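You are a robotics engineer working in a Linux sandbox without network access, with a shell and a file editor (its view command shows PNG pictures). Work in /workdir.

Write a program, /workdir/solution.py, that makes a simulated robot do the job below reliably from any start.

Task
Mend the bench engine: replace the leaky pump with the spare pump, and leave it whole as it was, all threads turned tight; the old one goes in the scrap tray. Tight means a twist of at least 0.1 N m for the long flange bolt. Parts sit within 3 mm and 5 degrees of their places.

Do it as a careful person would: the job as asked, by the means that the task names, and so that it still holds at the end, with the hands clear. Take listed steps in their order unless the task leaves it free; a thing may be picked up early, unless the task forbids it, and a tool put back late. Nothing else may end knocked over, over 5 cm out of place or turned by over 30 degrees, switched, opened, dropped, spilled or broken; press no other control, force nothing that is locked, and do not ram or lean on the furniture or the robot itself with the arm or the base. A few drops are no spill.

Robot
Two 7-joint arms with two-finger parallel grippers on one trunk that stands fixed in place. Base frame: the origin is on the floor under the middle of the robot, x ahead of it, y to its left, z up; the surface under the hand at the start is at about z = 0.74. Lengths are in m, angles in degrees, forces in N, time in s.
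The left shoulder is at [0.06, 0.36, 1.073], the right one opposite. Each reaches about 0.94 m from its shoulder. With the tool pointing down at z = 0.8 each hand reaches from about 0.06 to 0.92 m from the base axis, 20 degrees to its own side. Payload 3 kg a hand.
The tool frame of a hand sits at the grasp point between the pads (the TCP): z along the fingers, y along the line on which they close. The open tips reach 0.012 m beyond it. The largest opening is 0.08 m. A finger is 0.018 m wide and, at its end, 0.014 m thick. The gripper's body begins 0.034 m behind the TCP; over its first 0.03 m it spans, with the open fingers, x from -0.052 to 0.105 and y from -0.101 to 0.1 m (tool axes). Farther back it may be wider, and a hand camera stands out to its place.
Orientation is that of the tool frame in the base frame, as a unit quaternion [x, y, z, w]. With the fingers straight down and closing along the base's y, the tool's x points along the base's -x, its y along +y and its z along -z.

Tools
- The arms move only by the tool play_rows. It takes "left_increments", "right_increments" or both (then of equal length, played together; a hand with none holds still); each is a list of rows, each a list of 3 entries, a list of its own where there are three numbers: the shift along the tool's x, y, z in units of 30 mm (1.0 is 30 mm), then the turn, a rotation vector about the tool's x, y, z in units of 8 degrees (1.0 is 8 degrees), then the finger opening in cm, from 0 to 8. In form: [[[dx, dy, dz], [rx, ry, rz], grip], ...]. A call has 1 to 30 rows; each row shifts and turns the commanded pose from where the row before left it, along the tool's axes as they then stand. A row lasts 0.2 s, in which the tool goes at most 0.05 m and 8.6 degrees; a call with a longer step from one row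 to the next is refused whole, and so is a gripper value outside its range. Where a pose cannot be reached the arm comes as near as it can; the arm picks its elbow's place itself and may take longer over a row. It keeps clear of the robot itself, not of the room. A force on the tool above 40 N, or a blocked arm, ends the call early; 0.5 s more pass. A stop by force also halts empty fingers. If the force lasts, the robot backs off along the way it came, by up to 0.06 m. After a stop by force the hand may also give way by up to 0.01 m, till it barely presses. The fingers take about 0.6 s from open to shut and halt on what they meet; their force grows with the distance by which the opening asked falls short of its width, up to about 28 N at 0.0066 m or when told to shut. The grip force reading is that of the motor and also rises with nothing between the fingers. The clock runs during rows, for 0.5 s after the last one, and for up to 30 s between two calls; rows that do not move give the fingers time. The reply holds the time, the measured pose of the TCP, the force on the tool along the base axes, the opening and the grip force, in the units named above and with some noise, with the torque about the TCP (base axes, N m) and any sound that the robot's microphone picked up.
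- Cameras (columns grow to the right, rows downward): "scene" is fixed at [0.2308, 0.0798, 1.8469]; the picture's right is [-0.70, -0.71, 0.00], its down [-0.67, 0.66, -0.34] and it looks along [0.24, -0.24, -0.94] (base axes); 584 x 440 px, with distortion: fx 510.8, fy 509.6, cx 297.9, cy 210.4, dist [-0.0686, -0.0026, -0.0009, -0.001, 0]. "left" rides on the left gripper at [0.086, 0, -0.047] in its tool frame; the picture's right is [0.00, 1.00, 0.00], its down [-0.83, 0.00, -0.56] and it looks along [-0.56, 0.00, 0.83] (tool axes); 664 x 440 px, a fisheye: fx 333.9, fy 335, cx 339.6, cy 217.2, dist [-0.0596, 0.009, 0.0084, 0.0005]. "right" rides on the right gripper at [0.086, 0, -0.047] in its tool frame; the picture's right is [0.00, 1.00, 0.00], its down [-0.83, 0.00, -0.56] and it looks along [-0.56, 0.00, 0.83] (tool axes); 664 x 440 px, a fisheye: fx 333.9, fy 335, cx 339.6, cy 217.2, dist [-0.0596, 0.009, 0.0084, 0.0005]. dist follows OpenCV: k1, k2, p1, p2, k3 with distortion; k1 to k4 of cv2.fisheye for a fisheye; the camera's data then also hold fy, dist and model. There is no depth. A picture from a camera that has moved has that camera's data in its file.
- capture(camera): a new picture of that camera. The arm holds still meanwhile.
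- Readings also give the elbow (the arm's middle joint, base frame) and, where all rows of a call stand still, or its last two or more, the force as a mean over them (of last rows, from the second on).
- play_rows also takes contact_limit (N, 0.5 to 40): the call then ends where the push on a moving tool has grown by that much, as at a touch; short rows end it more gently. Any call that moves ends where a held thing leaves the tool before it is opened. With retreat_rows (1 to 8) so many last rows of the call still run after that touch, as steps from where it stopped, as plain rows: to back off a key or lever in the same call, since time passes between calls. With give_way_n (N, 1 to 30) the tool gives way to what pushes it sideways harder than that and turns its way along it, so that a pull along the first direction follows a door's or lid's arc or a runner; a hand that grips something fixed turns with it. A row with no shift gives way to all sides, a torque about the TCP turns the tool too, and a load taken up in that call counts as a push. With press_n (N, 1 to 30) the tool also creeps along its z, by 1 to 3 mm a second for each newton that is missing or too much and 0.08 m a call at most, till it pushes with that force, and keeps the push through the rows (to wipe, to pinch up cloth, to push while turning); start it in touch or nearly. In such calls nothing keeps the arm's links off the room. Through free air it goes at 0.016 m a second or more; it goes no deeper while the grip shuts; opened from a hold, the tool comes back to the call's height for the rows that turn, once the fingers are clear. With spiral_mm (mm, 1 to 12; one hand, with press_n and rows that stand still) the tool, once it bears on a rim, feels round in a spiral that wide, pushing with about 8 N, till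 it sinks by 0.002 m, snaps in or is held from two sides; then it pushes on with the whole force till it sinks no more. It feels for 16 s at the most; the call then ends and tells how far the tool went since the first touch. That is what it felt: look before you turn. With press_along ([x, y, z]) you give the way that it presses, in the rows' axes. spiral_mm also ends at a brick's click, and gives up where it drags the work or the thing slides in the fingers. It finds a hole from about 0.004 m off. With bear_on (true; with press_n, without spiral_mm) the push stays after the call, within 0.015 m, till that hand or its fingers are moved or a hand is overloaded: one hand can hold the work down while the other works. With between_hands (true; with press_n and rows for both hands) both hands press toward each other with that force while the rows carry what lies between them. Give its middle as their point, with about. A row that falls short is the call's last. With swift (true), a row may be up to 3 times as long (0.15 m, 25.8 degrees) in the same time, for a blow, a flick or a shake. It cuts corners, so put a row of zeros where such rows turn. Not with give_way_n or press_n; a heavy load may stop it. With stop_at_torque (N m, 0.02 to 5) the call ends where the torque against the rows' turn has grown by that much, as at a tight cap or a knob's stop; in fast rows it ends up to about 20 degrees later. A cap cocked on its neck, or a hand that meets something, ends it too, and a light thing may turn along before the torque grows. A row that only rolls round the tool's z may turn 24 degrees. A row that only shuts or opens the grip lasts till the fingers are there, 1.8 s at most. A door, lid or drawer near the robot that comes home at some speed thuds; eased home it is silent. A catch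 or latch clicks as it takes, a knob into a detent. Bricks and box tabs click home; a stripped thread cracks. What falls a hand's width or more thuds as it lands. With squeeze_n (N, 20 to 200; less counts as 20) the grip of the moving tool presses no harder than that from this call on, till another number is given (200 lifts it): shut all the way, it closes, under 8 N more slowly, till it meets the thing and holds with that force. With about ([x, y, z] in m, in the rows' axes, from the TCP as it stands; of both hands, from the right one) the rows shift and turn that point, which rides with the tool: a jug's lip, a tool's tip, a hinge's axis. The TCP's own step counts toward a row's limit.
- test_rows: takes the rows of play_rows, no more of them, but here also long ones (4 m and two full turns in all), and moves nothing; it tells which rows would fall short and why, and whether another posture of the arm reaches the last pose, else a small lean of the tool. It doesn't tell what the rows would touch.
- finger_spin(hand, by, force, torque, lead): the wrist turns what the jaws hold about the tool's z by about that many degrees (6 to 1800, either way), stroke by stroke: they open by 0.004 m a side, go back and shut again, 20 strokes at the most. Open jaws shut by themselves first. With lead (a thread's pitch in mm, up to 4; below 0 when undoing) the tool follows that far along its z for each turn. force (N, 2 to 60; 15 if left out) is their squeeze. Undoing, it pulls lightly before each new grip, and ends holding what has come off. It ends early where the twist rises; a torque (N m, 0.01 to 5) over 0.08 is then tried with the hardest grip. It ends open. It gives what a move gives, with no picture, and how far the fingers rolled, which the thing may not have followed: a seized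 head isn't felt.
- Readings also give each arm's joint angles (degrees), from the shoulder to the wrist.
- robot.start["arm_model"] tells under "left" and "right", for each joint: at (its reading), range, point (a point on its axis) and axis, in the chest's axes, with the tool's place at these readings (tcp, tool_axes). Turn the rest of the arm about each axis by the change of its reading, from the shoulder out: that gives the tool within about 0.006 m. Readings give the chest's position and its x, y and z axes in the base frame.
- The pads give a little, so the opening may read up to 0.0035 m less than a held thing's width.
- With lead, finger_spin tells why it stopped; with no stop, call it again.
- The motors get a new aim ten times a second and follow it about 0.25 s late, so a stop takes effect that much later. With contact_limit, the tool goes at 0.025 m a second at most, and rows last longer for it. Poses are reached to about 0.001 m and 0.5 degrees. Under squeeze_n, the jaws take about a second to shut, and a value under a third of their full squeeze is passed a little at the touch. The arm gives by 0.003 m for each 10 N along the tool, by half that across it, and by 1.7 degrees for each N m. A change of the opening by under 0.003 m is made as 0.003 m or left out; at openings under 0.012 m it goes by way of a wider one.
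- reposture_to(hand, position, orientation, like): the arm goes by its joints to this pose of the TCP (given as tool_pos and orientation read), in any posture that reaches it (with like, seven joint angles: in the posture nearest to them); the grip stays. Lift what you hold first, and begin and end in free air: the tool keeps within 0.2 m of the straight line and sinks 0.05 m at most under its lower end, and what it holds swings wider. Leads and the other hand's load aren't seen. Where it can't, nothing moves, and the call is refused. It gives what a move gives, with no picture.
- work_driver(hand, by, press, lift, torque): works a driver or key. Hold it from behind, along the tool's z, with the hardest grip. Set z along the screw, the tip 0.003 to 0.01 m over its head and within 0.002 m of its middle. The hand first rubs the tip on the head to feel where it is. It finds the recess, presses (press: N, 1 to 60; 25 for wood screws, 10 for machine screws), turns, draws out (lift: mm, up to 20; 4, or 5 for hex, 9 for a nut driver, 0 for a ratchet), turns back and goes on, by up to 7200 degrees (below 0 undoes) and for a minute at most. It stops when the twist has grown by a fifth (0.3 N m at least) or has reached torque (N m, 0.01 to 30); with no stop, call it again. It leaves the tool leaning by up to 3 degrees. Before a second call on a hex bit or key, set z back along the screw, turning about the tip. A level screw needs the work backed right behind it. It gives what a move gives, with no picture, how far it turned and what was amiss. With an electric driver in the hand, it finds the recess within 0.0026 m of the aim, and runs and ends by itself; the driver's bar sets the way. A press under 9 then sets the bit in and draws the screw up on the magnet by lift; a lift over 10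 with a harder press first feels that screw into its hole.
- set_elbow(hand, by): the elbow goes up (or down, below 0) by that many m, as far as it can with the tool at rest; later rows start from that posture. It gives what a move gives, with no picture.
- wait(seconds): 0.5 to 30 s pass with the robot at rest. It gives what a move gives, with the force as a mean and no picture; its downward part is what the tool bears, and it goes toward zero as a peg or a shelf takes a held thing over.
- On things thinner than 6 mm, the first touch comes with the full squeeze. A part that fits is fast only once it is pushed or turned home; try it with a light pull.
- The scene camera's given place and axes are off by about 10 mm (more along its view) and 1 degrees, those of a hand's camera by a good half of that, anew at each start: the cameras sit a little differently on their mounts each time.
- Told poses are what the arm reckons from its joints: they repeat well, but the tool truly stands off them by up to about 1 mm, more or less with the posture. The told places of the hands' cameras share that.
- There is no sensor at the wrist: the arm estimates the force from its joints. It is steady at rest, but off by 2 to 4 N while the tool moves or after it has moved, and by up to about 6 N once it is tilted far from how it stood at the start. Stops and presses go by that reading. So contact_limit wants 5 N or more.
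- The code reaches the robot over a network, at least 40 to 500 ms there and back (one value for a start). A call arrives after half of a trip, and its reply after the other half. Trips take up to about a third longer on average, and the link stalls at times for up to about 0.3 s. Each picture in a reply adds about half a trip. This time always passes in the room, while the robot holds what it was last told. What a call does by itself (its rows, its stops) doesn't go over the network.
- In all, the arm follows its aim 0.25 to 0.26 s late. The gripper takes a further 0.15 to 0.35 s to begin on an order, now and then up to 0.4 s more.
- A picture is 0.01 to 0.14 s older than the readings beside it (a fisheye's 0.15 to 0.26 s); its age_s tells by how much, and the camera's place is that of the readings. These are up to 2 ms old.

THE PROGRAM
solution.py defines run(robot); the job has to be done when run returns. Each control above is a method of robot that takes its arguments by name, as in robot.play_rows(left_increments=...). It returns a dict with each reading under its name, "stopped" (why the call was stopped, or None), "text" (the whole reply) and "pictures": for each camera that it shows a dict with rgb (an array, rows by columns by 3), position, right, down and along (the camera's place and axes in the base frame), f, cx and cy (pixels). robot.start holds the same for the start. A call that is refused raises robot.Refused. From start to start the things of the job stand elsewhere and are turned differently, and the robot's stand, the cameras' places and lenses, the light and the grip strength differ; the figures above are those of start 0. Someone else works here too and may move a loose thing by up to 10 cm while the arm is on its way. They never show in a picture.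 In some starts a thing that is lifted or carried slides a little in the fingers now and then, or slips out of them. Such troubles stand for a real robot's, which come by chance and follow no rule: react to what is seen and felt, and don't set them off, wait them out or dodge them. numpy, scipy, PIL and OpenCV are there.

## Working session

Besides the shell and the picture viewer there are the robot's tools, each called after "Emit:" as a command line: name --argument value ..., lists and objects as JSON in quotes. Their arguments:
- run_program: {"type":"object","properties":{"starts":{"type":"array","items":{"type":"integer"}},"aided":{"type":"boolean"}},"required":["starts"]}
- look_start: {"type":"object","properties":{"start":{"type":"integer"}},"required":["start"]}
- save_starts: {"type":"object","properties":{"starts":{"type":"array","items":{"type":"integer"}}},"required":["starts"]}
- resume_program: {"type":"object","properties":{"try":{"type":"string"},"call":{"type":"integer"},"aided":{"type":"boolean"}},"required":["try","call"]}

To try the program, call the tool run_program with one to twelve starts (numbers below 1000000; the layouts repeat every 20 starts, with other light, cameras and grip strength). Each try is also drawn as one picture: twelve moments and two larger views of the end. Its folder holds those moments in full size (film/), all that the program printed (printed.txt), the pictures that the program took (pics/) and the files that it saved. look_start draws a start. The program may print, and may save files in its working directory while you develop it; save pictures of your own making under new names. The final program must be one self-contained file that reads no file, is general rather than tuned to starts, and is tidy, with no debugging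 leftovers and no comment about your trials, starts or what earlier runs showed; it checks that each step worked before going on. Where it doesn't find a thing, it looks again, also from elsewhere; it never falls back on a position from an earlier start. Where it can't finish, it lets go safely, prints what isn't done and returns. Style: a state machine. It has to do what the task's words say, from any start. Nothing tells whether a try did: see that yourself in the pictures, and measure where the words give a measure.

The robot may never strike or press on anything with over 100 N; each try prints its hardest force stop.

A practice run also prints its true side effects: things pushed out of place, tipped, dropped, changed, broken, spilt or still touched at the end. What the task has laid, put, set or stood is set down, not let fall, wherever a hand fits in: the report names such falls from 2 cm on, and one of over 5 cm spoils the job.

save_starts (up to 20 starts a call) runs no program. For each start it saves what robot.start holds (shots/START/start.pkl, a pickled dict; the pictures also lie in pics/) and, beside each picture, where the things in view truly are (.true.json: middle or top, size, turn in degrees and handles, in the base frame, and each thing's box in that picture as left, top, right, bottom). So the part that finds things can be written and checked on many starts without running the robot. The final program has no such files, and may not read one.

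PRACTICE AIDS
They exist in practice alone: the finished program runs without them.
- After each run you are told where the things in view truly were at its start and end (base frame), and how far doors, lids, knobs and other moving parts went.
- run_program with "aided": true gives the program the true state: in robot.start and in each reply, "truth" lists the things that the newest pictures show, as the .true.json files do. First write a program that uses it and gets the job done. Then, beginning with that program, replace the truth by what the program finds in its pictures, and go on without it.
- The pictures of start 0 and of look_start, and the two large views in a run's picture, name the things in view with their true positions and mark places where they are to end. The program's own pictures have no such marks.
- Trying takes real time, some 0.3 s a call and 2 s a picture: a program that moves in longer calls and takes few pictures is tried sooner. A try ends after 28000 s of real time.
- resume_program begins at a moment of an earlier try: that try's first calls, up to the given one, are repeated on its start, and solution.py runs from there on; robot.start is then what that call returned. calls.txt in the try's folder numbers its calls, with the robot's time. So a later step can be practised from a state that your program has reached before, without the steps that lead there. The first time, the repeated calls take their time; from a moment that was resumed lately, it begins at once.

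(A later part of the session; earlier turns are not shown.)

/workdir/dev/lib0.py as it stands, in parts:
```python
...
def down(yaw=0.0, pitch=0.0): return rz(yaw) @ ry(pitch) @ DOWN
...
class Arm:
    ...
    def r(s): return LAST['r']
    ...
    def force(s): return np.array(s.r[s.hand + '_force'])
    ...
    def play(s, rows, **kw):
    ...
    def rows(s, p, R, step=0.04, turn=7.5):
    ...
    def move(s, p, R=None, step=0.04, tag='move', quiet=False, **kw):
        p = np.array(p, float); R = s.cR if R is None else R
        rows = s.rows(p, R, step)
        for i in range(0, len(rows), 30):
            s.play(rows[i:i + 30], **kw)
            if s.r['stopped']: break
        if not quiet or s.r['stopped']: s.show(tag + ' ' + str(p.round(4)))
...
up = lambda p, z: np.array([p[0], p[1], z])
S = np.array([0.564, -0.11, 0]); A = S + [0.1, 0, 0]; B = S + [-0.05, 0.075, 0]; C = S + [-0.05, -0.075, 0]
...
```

```bash
cd /workdir; ls; ls dev runs; cat dev/lib0.py; cat dev/e12.py; cat dev/cam.py; nproc; free -g
```

```text
dev
pics
runs
shots
solution.py
start0
dev:
cam.py
corr0.npy
e1.py
e10.py
e11.py
e12.py
e2.py
e3.py
e4.py
e5.py
e6.py
e7.py
e8.py
e9.py
lib0.py
mont.py
t1.py
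t2.py
t3.py
t4.py

runs:
002_start0
003_start0
004_start0
005_start0
005_start1
006_start0
007_start0
008_start0
009_start0
010_start0
011_start0
012_start0
013_start0
014_start1
014_start11
014_start13
014_start14
014_start15
014_start17
014_start2
014_start3
014_start4
014_start5
014_start7
014_start9
import numpy as np, cv2, pickle, time
from scipy.spatial.transform import Rotation as Rot
np.set_printoptions(suppress=True, precision=4, linewidth=170)
Z = [0, 0, 0]
DOWN = np.diag([-1.0, 1.0, -1.0])
def rz(deg): return Rot.from_euler('z', deg, degrees=True).as_matrix()
def ry(deg): return Rot.from_euler('y', deg, degrees=True).as_matrix()
def rx(deg): return Rot.from_euler('x', deg, degrees=True).as_matrix()
def down(yaw=0.0, pitch=0.0): return rz(yaw) @ ry(pitch) @ DOWN
LAST = {}; T0 = time.time()
class Arm:
    def __init__(s, robot, hand):
        s.robot, s.hand = robot, hand
        LAST['r'] = robot.start
        s.grip = min(8, s.width * 100)
        s.sync()
    @property
    def r(s): return LAST['r']
    def sync(s): s.cp, s.cR = s.pos, s.R
    @property
    def pos(s): return np.array(s.r[s.hand + '_tool_pos'])
    @property
    def R(s): return Rot.from_quat(s.r[s.hand + '_orientation']).as_matrix()
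    @property
    def width(s): return s.r[s.hand + '_gripper_width']
    @property
    def force(s): return np.array(s.r[s.hand + '_force'])
    def show(s, tag=''):
        r = s.r; h = s.hand
        e = Rot.from_matrix(s.R @ DOWN.T).as_euler('xyz', degrees=True).round(1)
        extra = [l for l in r['text'].split('\n') if not l.startswith(('left_', 'right_', 'time_s', 'chest')) and 'joints allow' not in l and 'stops so far' not in l]
        extra = [l[:170] for l in extra]
        print(f"[{r['time_s']:.0f}|{time.time()-T0:.0f}] {tag} p{s.pos} e{e} F{s.force} Mz {r[h+'_moment'][2]} w {s.width} g {r[h+'_grip_force']} q7 {r[h+'_joint angles'][6]}", extra or '')
    def play(s, rows, **kw):
        LAST['r'] = s.robot.play_rows(**{s.hand + '_increments': rows}, **kw)
        for d, w, g in rows:
            s.cp = s.cp + s.cR @ np.array(d) * 0.03; s.cR = s.cR @ Rot.from_rotvec(np.radians(np.array(w) * 8.0)).as_matrix()
        s.grip = rows[-1][2]
        if s.r['stopped'] or 'press_n' in kw or 'give_way_n' in kw: s.sync()
        s.cp = s.pos + np.clip(s.cp - s.pos, -0.0006, 0.0006)
        s.cR = s.R @ Rot.from_rotvec(np.clip(Rot.from_matrix(s.R.T @ s.cR).as_rotvec(), -0.005, 0.005)).as_matrix()
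        return s.r
    def rows(s, p, R, step=0.04, turn=7.5):
        p0, R0 = s.cp, s.cR
        rv = Rot.from_matrix(R0.T @ R).as_rotvec()
        n = int(max(1, np.ceil(np.linalg.norm(p - p0) / step), np.ceil(np.degrees(np.linalg.norm(rv)) / turn)))
        out = []
        for i in range(n):
            Ri = R0 @ Rot.from_rotvec(rv * i / n).as_matrix()
            out.append([(Ri.T @ (p - p0) / n / 0.03).tolist(), (np.degrees(rv) / n / 8).tolist(), s.grip])
        return out
    def move(s, p, R=None, step=0.04, tag='move', quiet=False, **kw):
        p = np.array(p, float); R = s.cR if R is None else R
        rows = s.rows(p, R, step)
        for i in range(0, len(rows), 30):
            s.play(rows[i:i + 30], **kw)
            if s.r['stopped']: break
        if not quiet or s.r['stopped']: s.show(tag + ' ' + str(p.round(4)))
    def roll(s, deg):
        n = int(np.ceil(abs(deg) / 24)); s.play([[Z, [0, 0, -deg / n / 8], s.grip]] * n)
    def jaws(s, cm, **kw):
        s.play([[Z, Z, cm]], **kw); s.show('jaws')
    def shot(s, name, cam=None):
        cam = cam or s.hand
        r = s.robot.capture(camera=cam)
        p = r['pictures'][cam]
        cv2.imwrite(f'{name}.png', p['rgb'][..., ::-1])
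        pickle.dump(dict(pic=p, pos=s.pos, R=s.R, truth=r.get('truth'), width=s.width), open(f'{name}.pkl', 'wb'))
        return r
    def spin(s, by, **kw):
        t = time.time()
        LAST['r'] = s.robot.finger_spin(hand=s.hand, by=by, **kw); s.show(f'spin {by} {kw} real {time.time()-t:.1f}')
        s.grip = s.width * 100; s.sync()
    def wait(s, t=0.5, quiet=False):
        LAST['r'] = s.robot.wait(seconds=t)
        if not quiet: s.show('wait')
    def truth(s, *names, near=None, cam=None):
        for o in s.robot.capture(camera=cam or s.hand).get('truth', []):
            if any(n in o['name'] for n in names) and (near is None or np.linalg.norm(np.array(o['centre'][:2]) - near[:2]) < 0.03):
                print('    T', o['name'], o.get('centre'), o.get('yaw'), o.get('tilt'), o.get('foot_top_z'))
    def stroke(s, deg, dz, opening=2.3, **kw):
        """deg: turn seen from above (+ = undo)."""
        n = int(np.ceil(abs(deg) / 24))
        s.play([[Z, Z, 0]] + [[[0, 0, -dz / n / 0.03], [0, 0, -deg / n / 8], 0]] * n + [[Z, Z, 0], [Z, Z, opening]] + [[Z, [0, 0, deg / n / 8], opening]] * n, **kw)
    def strokes(s, deg, dz, k=3, opening=2.15, **kw):
        one = [[Z, Z, 0]] + [[[0, 0, -dz / 3 / 0.03], [0, 0, -deg / 3 / 8], 0]] * 3 + [[Z, Z, opening]] + [[Z, [0, 0, deg / 3 / 8], opening]] * 3
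        s.play(one * k, **kw)
up = lambda p, z: np.array([p[0], p[1], z])
S = np.array([0.564, -0.11, 0]); A = S + [0.1, 0, 0]; B = S + [-0.05, 0.075, 0]; C = S + [-0.05, -0.075, 0]
H = [S + [-0.084, -0.26 + 0.045 * i, 0] for i in range(3)]
CAM = np.array([0.086, 0, -0.047])
def view(R, name, target, yaw, pitch, dist, lean=0):
    Rr = down(yaw, pitch)
    d = rz(yaw) @ ry(pitch + lean) @ np.array([0.5636, 0, -0.826])
    R.move(np.array(target) - d * dist - Rr @ CAM, Rr, quiet=True)
    if 'reach' in R.r['text']: R.show(name)
    R.wait(quiet=True); return R.shot(name)
def get(tr, name):
    for o in tr:
        if o['name'] == name: return o
def axis(o):
    a = np.radians(o['yaw'] + 90); return np.array([o['centre'][0] - 0.016 * np.cos(a), o['centre'][1] - 0.016 * np.sin(a), 0])
def run(robot):
    R = Arm(robot, 'right'); L = Arm(robot, 'left')
    tr = robot.start['truth']; S = axis(get(tr, 'leaky pump')); sp = get(tr, 'spare pump'); print('spare0', sp['centre'], sp['yaw'])
    L.move([0.42, max(0.4, S[1] + 0.40), 1.2], down(), quiet=True); L.shot('left')
    view(R, 'v0', up(S, 1.02), 0, 0, 0.20, 10)
    view(R, 'v1', up(S, 1.02), 90, 20, 0.20, -10)
    view(R, 'v2', up(S, 1.02), 180, 0, 0.14, 10)
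    view(R, 'v3', up(S, 1.02), 90, -15, 0.16, 15)
    r = view(R, 'v4', up(S + [-0.084, -0.215, 0], 0.792), 0, 0, 0.32, 15)
    sp = get(r['truth'], 'spare pump') or sp; print('spare1', sp['centre'], sp['yaw'])
    u = (sp['yaw'] + 90 + 10) % 360 - 10
    flip = u > 170
    yaw = u - 180 if flip else u
    P = axis(sp)
    r = view(R, 'v5', up(P, 0.865), yaw, 0, 0.2, 10); sp = get(r['truth'], 'spare pump'); print('spare2', sp['centre'], sp['yaw']); P = axis(sp)
    R.grip = 7
    R.move(up(P, 0.90), down(yaw), quiet=True)
    r = R.shot('v6'); sp2 = get(r['truth'], 'spare pump'); print('spare3', sp2['centre'], sp2['yaw'])
    if np.linalg.norm(axis(sp2) - P) > 0.003: return
    R.move(up(P, 0.847), step=0.01, quiet=True); R.jaws(0)
    def rel(tag):
        o = get(R.shot(tag)['truth'], 'spare pump')
        if o: print(tag, f"t {R.r['time_s']:.0f}", (R.R.T @ (np.array(o['centre']) - R.pos)).round(3), 'yaw', o['yaw'], 'tilt', o['tilt'], 'w', R.width, 'Fz', R.force[2], 'g', R.r['right_grip_force'])
    R.move(up(P, 0.9), step=0.01, quiet=True); rel('w0')
    R.move(up(P, 1.06), step=0.02, quiet=True)
    R.move(up(P + [0, -0.05, 0], 1.06), down(90), step=0.02, quiet=True)
    R.move(up(P, 1.06), down(yaw), step=0.02, quiet=True); rel('w1')
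    R.move(up(P, 0.87), step=0.02, quiet=True); rel('w2')
import numpy as np, cv2, pickle
from scipy.spatial.transform import Rotation as Rot
from scipy.optimize import least_squares
def load(f): return pickle.load(open(f,'rb'))
def campose(pic, corr=None):
    C=np.column_stack([pic['right'],pic['down'],pic['along']]).astype(float)
    u,_,vt=np.linalg.svd(C); C=u@vt
    p=np.array(pic['position'],float)
    if corr is not None:
        p=p+C@corr[:3]; C=C@Rot.from_rotvec(corr[3:6]).as_matrix()
    return p,C
def project(pic,P,corr=None):
    p,C=campose(pic,corr); Q=(np.atleast_2d(P)-p)@C
    r=np.hypot(Q[:,0],Q[:,1])+1e-12; th=np.arctan2(r,Q[:,2]); k=pic['dist']
    d=th*(1+k[0]*th**2+k[1]*th**4+k[2]*th**6+k[3]*th**8)
    return np.column_stack([pic['cx']+pic['f']*d*Q[:,0]/r,pic['cy']+pic['fy']*d*Q[:,1]/r])
def rays(pic,uv,corr=None):
    p,C=campose(pic,corr); uv=np.atleast_2d(uv).astype(float)
    x=(uv[:,0]-pic['cx'])/pic['f']; y=(uv[:,1]-pic['cy'])/pic['fy']; d=np.hypot(x,y)+1e-12; th=d.copy(); k=pic['dist']
    for _ in range(20): th=d/(1+k[0]*th**2+k[1]*th**4+k[2]*th**6+k[3]*th**8)
    return p,np.column_stack([np.sin(th)*x/d,np.sin(th)*y/d,np.cos(th)])@C.T
def onplane(pic,uv,z,corr=None):
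    p,d=rays(pic,uv,corr); return p+d*((z-p[2])/d[:,2])[:,None]
def ortho(pic,c,half,z,res,corr=None,yaw=0):
    # rows: x decreasing ; cols: y decreasing (as seen from the robot)
    n=int(round(2*half/res)); g=half-(np.arange(n)+0.5)*res
    X,Y=np.meshgrid(g,g,indexing='ij'); a=np.radians(yaw)
    P=np.column_stack([c[0]+np.cos(a)*X.ravel()-np.sin(a)*Y.ravel(),c[1]+np.sin(a)*X.ravel()+np.cos(a)*Y.ravel(),np.full(n*n,z)])
    uv=project(pic,P,corr).astype(np.float32).reshape(n,n,2)
    return cv2.remap(pic['rgb'],uv[...,0],uv[...,1],cv2.INTER_CUBIC)
def grid(im,half,res,step=0.01):
    im=im.copy(); n=im.shape[0]
    for k in range(-int(half/step),int(half/step)+1):
        q=int(round((half-k*step)/res-0.5))
        col=(255,0,0) if k==0 else (0,255,255)
        if 0<=q<n:
            im[q,::4]=col; im[::4,q]=col
    return im
2
               total        used        free      shared  buff/cache   available
Mem:               3           0           3           0           0           3
Swap:              0           0           0
```

```bash
cd /workdir; cat dev/t2.py; cat dev/mont.py; cat shots/0/pics/000_scene.true.json | head -80; ls runs/014_start1
```

```text
from cam import *
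D='../runs/003_start0/'
S={k:load(D+k+'.pkl') for k in ['a0','a1','a2','a3','a4','a5','a6','a7','a8','a9','a10']}
def blobs(rgb):
    f=rgb.astype(float)+4; y=((f[...,0]+f[...,1])/2-f[...,2])/f.sum(2)*3
    m=((y>0.35)&(f[...,0]>f[...,1]*0.98)&(f[...,0]<f[...,1]*1.45)).astype(np.uint8)
    n,l,st,ce=cv2.connectedComponentsWithStats(m)
    return [(ce[i],st[i,4]) for i in range(1,n) if st[i,4]>12]
c=np.load('corr0.npy')
a=np.radians(171+90); u=np.array([np.cos(a),np.sin(a),0])
P0=[np.array([0.570+k*0.0225,-0.11,1.02]) for k in(-1,0,1)]+[np.array([0.586,-0.455,0.865])+u*(-0.010+k*0.0225) for k in(-1,0,1)]
obs=[]
for k,s in S.items():
    B=blobs(s['pic']['rgb'])
    for j,P in enumerate(P0):
        uv=project(s['pic'],P,c)[0]
        b=min(B,key=lambda b:np.linalg.norm(b[0]-uv))
        p,d=rays(s['pic'],uv)
        if np.linalg.norm(b[0]-uv)<9 and d[0,2]<-0.55 and 15<uv[1]<420: obs.append((k,j,b[0]))
print([(k,j) for k,j,_ in obs])
def res(x):
    c=x[:6]; P=x[6:].reshape(-1,3)
    return np.concatenate([project(S[k]['pic'],P[j],c)[0]-uv for k,j,uv in obs]+[c[:3]/0.006*0.3,c[3:]/0.01*0.3])
r=least_squares(res,np.r_[c,np.ravel(P0)],x_scale=0.01,loss='soft_l1'); np.set_printoptions(suppress=True,precision=4,linewidth=150)
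print(r.x[:6]); print(r.x[6:].reshape(-1,3)); print(r.fun.round(1))
for k,s in S.items():
    p,C=campose(s['pic']); print(k,s['R'].T@(p-s['pos']),(s['R'].T@C).ravel())
import sys
from PIL import Image
def mont(files, out, cols=2, scale=1.0, rot=False):
    ims=[Image.open(f).convert('RGB') for f in files]
    if rot: ims=[i.rotate(180) for i in ims]
    ims=[i.resize((int(i.width*scale),int(i.height*scale)),Image.LANCZOS) for i in ims]
    w=max(i.width for i in ims);h=max(i.height for i in ims)
    m=Image.new('RGB',(w*cols,h*((len(ims)+cols-1)//cols)))
    for j,i in enumerate(ims): m.paste(i,((j%cols)*w,(j//cols)*h))
    m.save(out)
if __name__=='__main__':
    out,cols,scale=sys.argv[1],int(sys.argv[2]),float(sys.argv[3])
    mont(sys.argv[4:],out,cols,scale)
{"time_s": 0.0, "things": [{"name": "spare pump", "centre": [0.586, -0.455, 0.808], "size": [0.177, 0.196, 0.112], "yaw": 171.0, "tilt": 0, "foot_top_z": [0.752, 0.864], "box": [295, 77, 375, 156]}, {"name": "spacer", "centre": [0.514, -0.035, 0.945], "size": [0.018, 0.018, 0.045], "yaw": -90.0, "tilt": 0, "foot_top_z": [0.923, 0.968], "box": [212, 217, 225, 232]}, {"name": "spacer", "centre": [0.514, -0.185, 0.945], "size": [0.018, 0.018, 0.045], "yaw": -90.0, "tilt": 0, "foot_top_z": [0.923, 0.968], "box": [274, 167, 284, 181]}, {"name": "spacer", "centre": [0.664, -0.11, 0.945], "size": [0.018, 0.018, 0.045], "yaw": -90.0, "tilt": 0, "foot_top_z": [0.923, 0.968], "box": [190, 140, 203, 154]}, {"name": "long flange bolt", "centre": [0.514, -0.035, 0.939], "size": [0.017, 0.017, 0.08], "yaw": -90.0, "tilt": 0, "foot_top_z": [0.899, 0.978], "box": [213, 216, 222, 225]}, {"name": "long flange bolt", "centre": [0.514, -0.185, 0.939], "size": [0.017, 0.017, 0.08], "yaw": -90.0, "tilt": 0, "foot_top_z": [0.899, 0.978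], "box": [274, 162, 283, 172]}, {"name": "long flange bolt", "centre": [0.664, -0.11, 0.939], "size": [0.017, 0.017, 0.08], "yaw": -90.0, "tilt": 0, "foot_top_z": [0.899, 0.978], "box": [190, 134, 200, 144]}, {"name": "leaky pump", "centre": [0.58, -0.11, 0.963], "size": [0.177, 0.196, 0.112], "yaw": -90.0, "tilt": 0, "foot_top_z": [0.907, 1.019], "box": [192, 141, 286, 238]}, {"name": "swap scrap", "top": [0.605, 0.175, 0.756], "size": [0.244, 0.254], "yaw": -90.0}, {"name": "scrap tray", "centre": [0.605, 0.175, 0.767], "size": [0.25, 0.26, 0.03], "yaw": -90.0, "tilt": 0, "foot_top_z": [0.752, 0.782], "box": [99, 233, 210, 373]}, {"name": "bench engine", "centre": [0.61, -0.11, 0.846], "size": [0.216, 0.296, 0.189], "yaw": -90.0, "tilt": 0, "foot_top_z": [0.752, 0.941], "box": [162, 125, 286, 254]}]}calls.txt
film
film.png
left.pkl
left.png
pics
printed.txt
solution.py
v0.pkl
v0.png
v1.pkl
v1.png
v2.pkl
v2.png
v3.pkl
v3.png
v4.pkl
v4.png
v5.pkl
v5.png
v6.pkl
v6.png
w0.pkl
w0.png
w1.pkl
w1.png
w2.pkl
w2.png
```

```bash
cd /workdir/runs; python3 ../dev/mont.py /tmp/m1.png 3 0.75 014_start1/{left,v0,v1,v2,v3,v4,v5,v6,w0}.png; python3 ../dev/mont.py /tmp/m2.png 4 0.55 014_start{1,2,3,4,5,7,9,11,13,14,15,17}/v0.png
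```

```text
(no output)
```

View /tmp/m1.png

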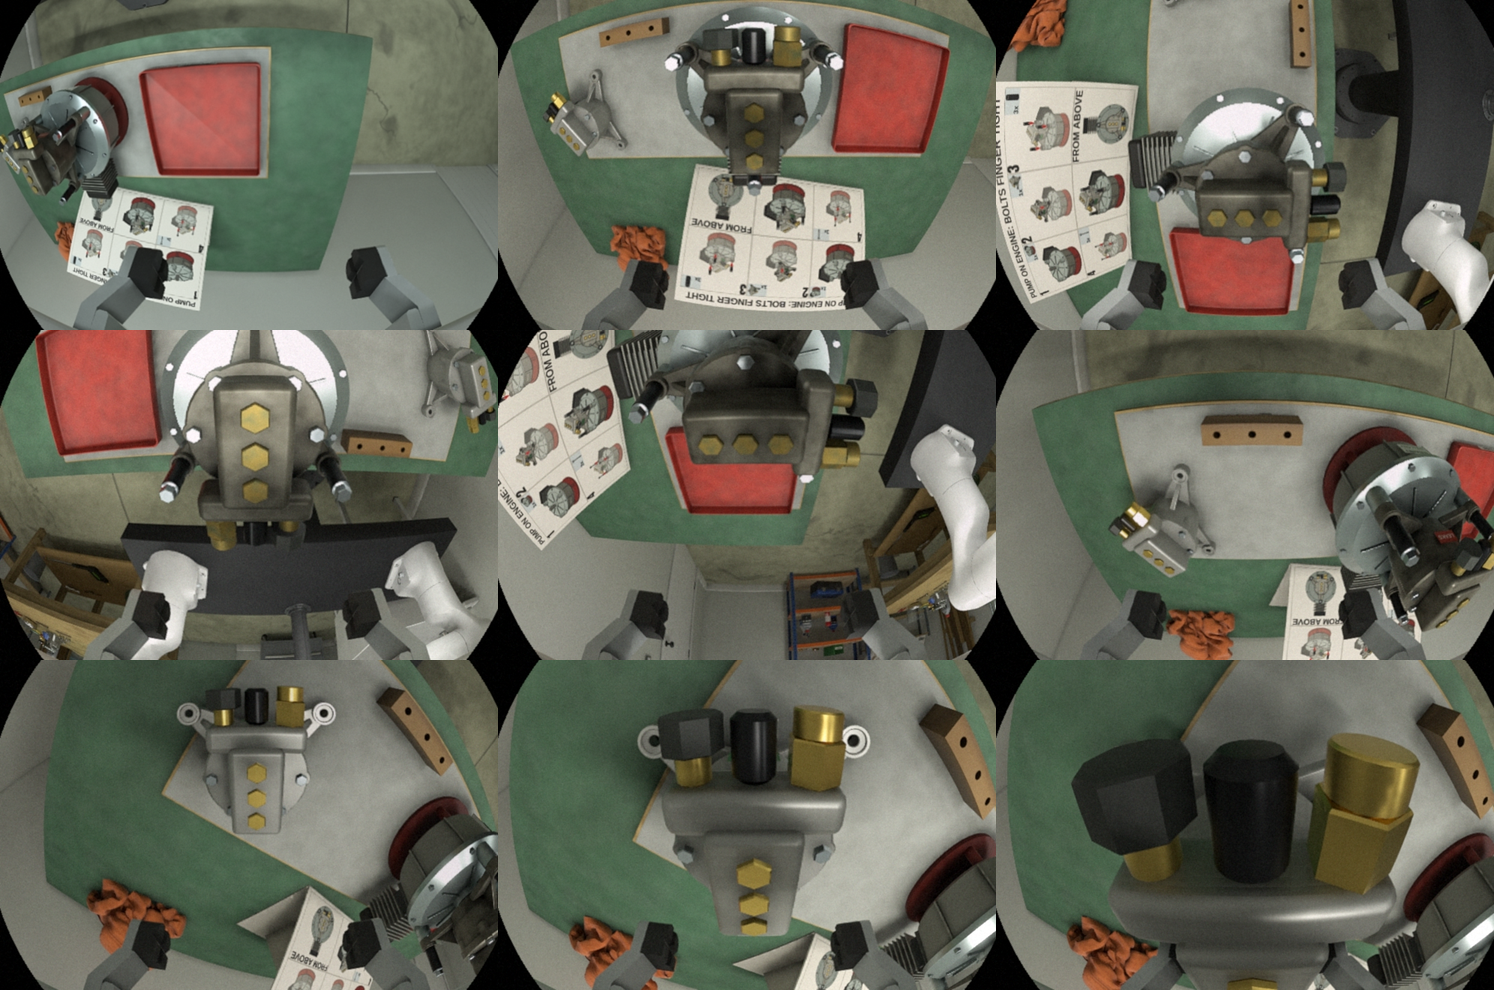

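View /tmp/m2.png

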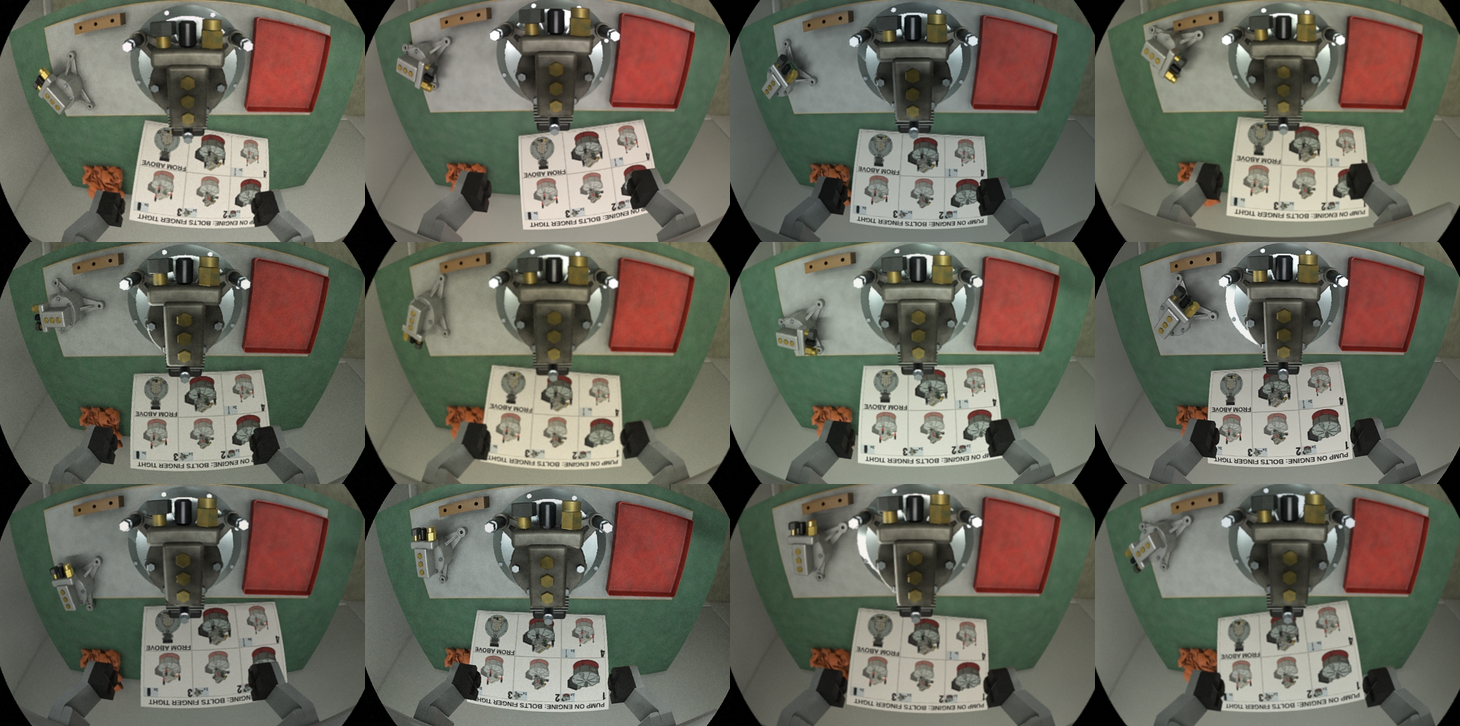

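```bash
cd /workdir/dev; cat > e13.py <<'EOF'
def get(tr, name):
    for o in tr or []:
        if o['name'] == name: return o
def axis(o):
    a = np.radians(o['yaw'] + 90); return np.array([o['centre'][0] - 0.016 * np.cos(a), o['centre'][1] - 0.016 * np.sin(a), 0])
def run(robot):
    R = Arm(robot, 'right'); L = Arm(robot, 'left')
    tr = robot.start['truth']; S = axis(get(tr, 'leaky pump')); sp = get(tr, 'spare pump')
    L.move([0.42, max(0.4, S[1] + 0.40), 1.2], down(), quiet=True)
    def tru(): return get(robot.capture(camera='right')['truth'], 'spare pump')
    for k in range(3):
        u = (sp['yaw'] + 90 + 10) % 360 - 10
        yaw = u - 180 if u > 170 else u
        P = axis(sp); R.grip = 7
        R.move(up(P, 1.08 if k == 0 else 0.92), down(yaw), quiet=True); R.move(up(P, 0.91), quiet=True)
        sp = tru()
        if np.linalg.norm(axis(sp) - P) > 0.003:
            print('MOVED', k, P, axis(sp), sp['yaw']); R.move(up(P, 1.08), quiet=True); continue
        R.move(up(P, 0.847), step=0.02, quiet=True); R.play([[Z, Z, 0]])
        last = [np.array([0.016, 0, 0.039]), 0]; out = []
        def rel(tag):
            o = tru(); d = R.R.T @ (np.array(o['centre']) - R.pos); d[0] = abs(d[0])
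            if np.abs(d - last[0]).max() > 0.0016 or abs(o['tilt'] - last[1]) > 1: print(k, tag, f"t {R.r['time_s']:.0f}", d.round(3), 'tilt', o['tilt'], 'w', R.width, 'Fz', R.force[2], 'g', R.r['right_grip_force'])
            last[:] = d, o['tilt']; return o
        ok = True
        for i, (p, y) in enumerate([(up(P, 0.92), yaw), (up(P, 1.06), yaw), (up(P + [0, -0.08, 0], 1.06), 90), (up(P, 1.06), yaw), (up(P, 0.87), yaw)]):
            R.move(p, down(y), step=0.01 if i == 0 else 0.025, quiet=True)
            if R.r['stopped'] or abs(R.force[2]) < 8:
                print('SLIP', k, i, R.r['stopped'], R.pos); ok = False; break
            if i in (0, 2, 4): rel(i)
        if ok:
            R.move(up(P, 0.845), step=0.004, contact_limit=8, quiet=True) if False else R.play(R.rows(up(P, 0.845), R.cR, 0.005), contact_limit=8)
        R.play([[Z, Z, 7]]); R.move(R.pos + [0, 0, 0.07], quiet=True); sp = tru()
        if sp is None or sp['tilt'] > 3: print('lost', sp); return
    print('done', R.r['time_s'], 'truth' in R.r)
EOF
cat lib0.py e13.py > ../solution.py
```

```text
(no output)
```

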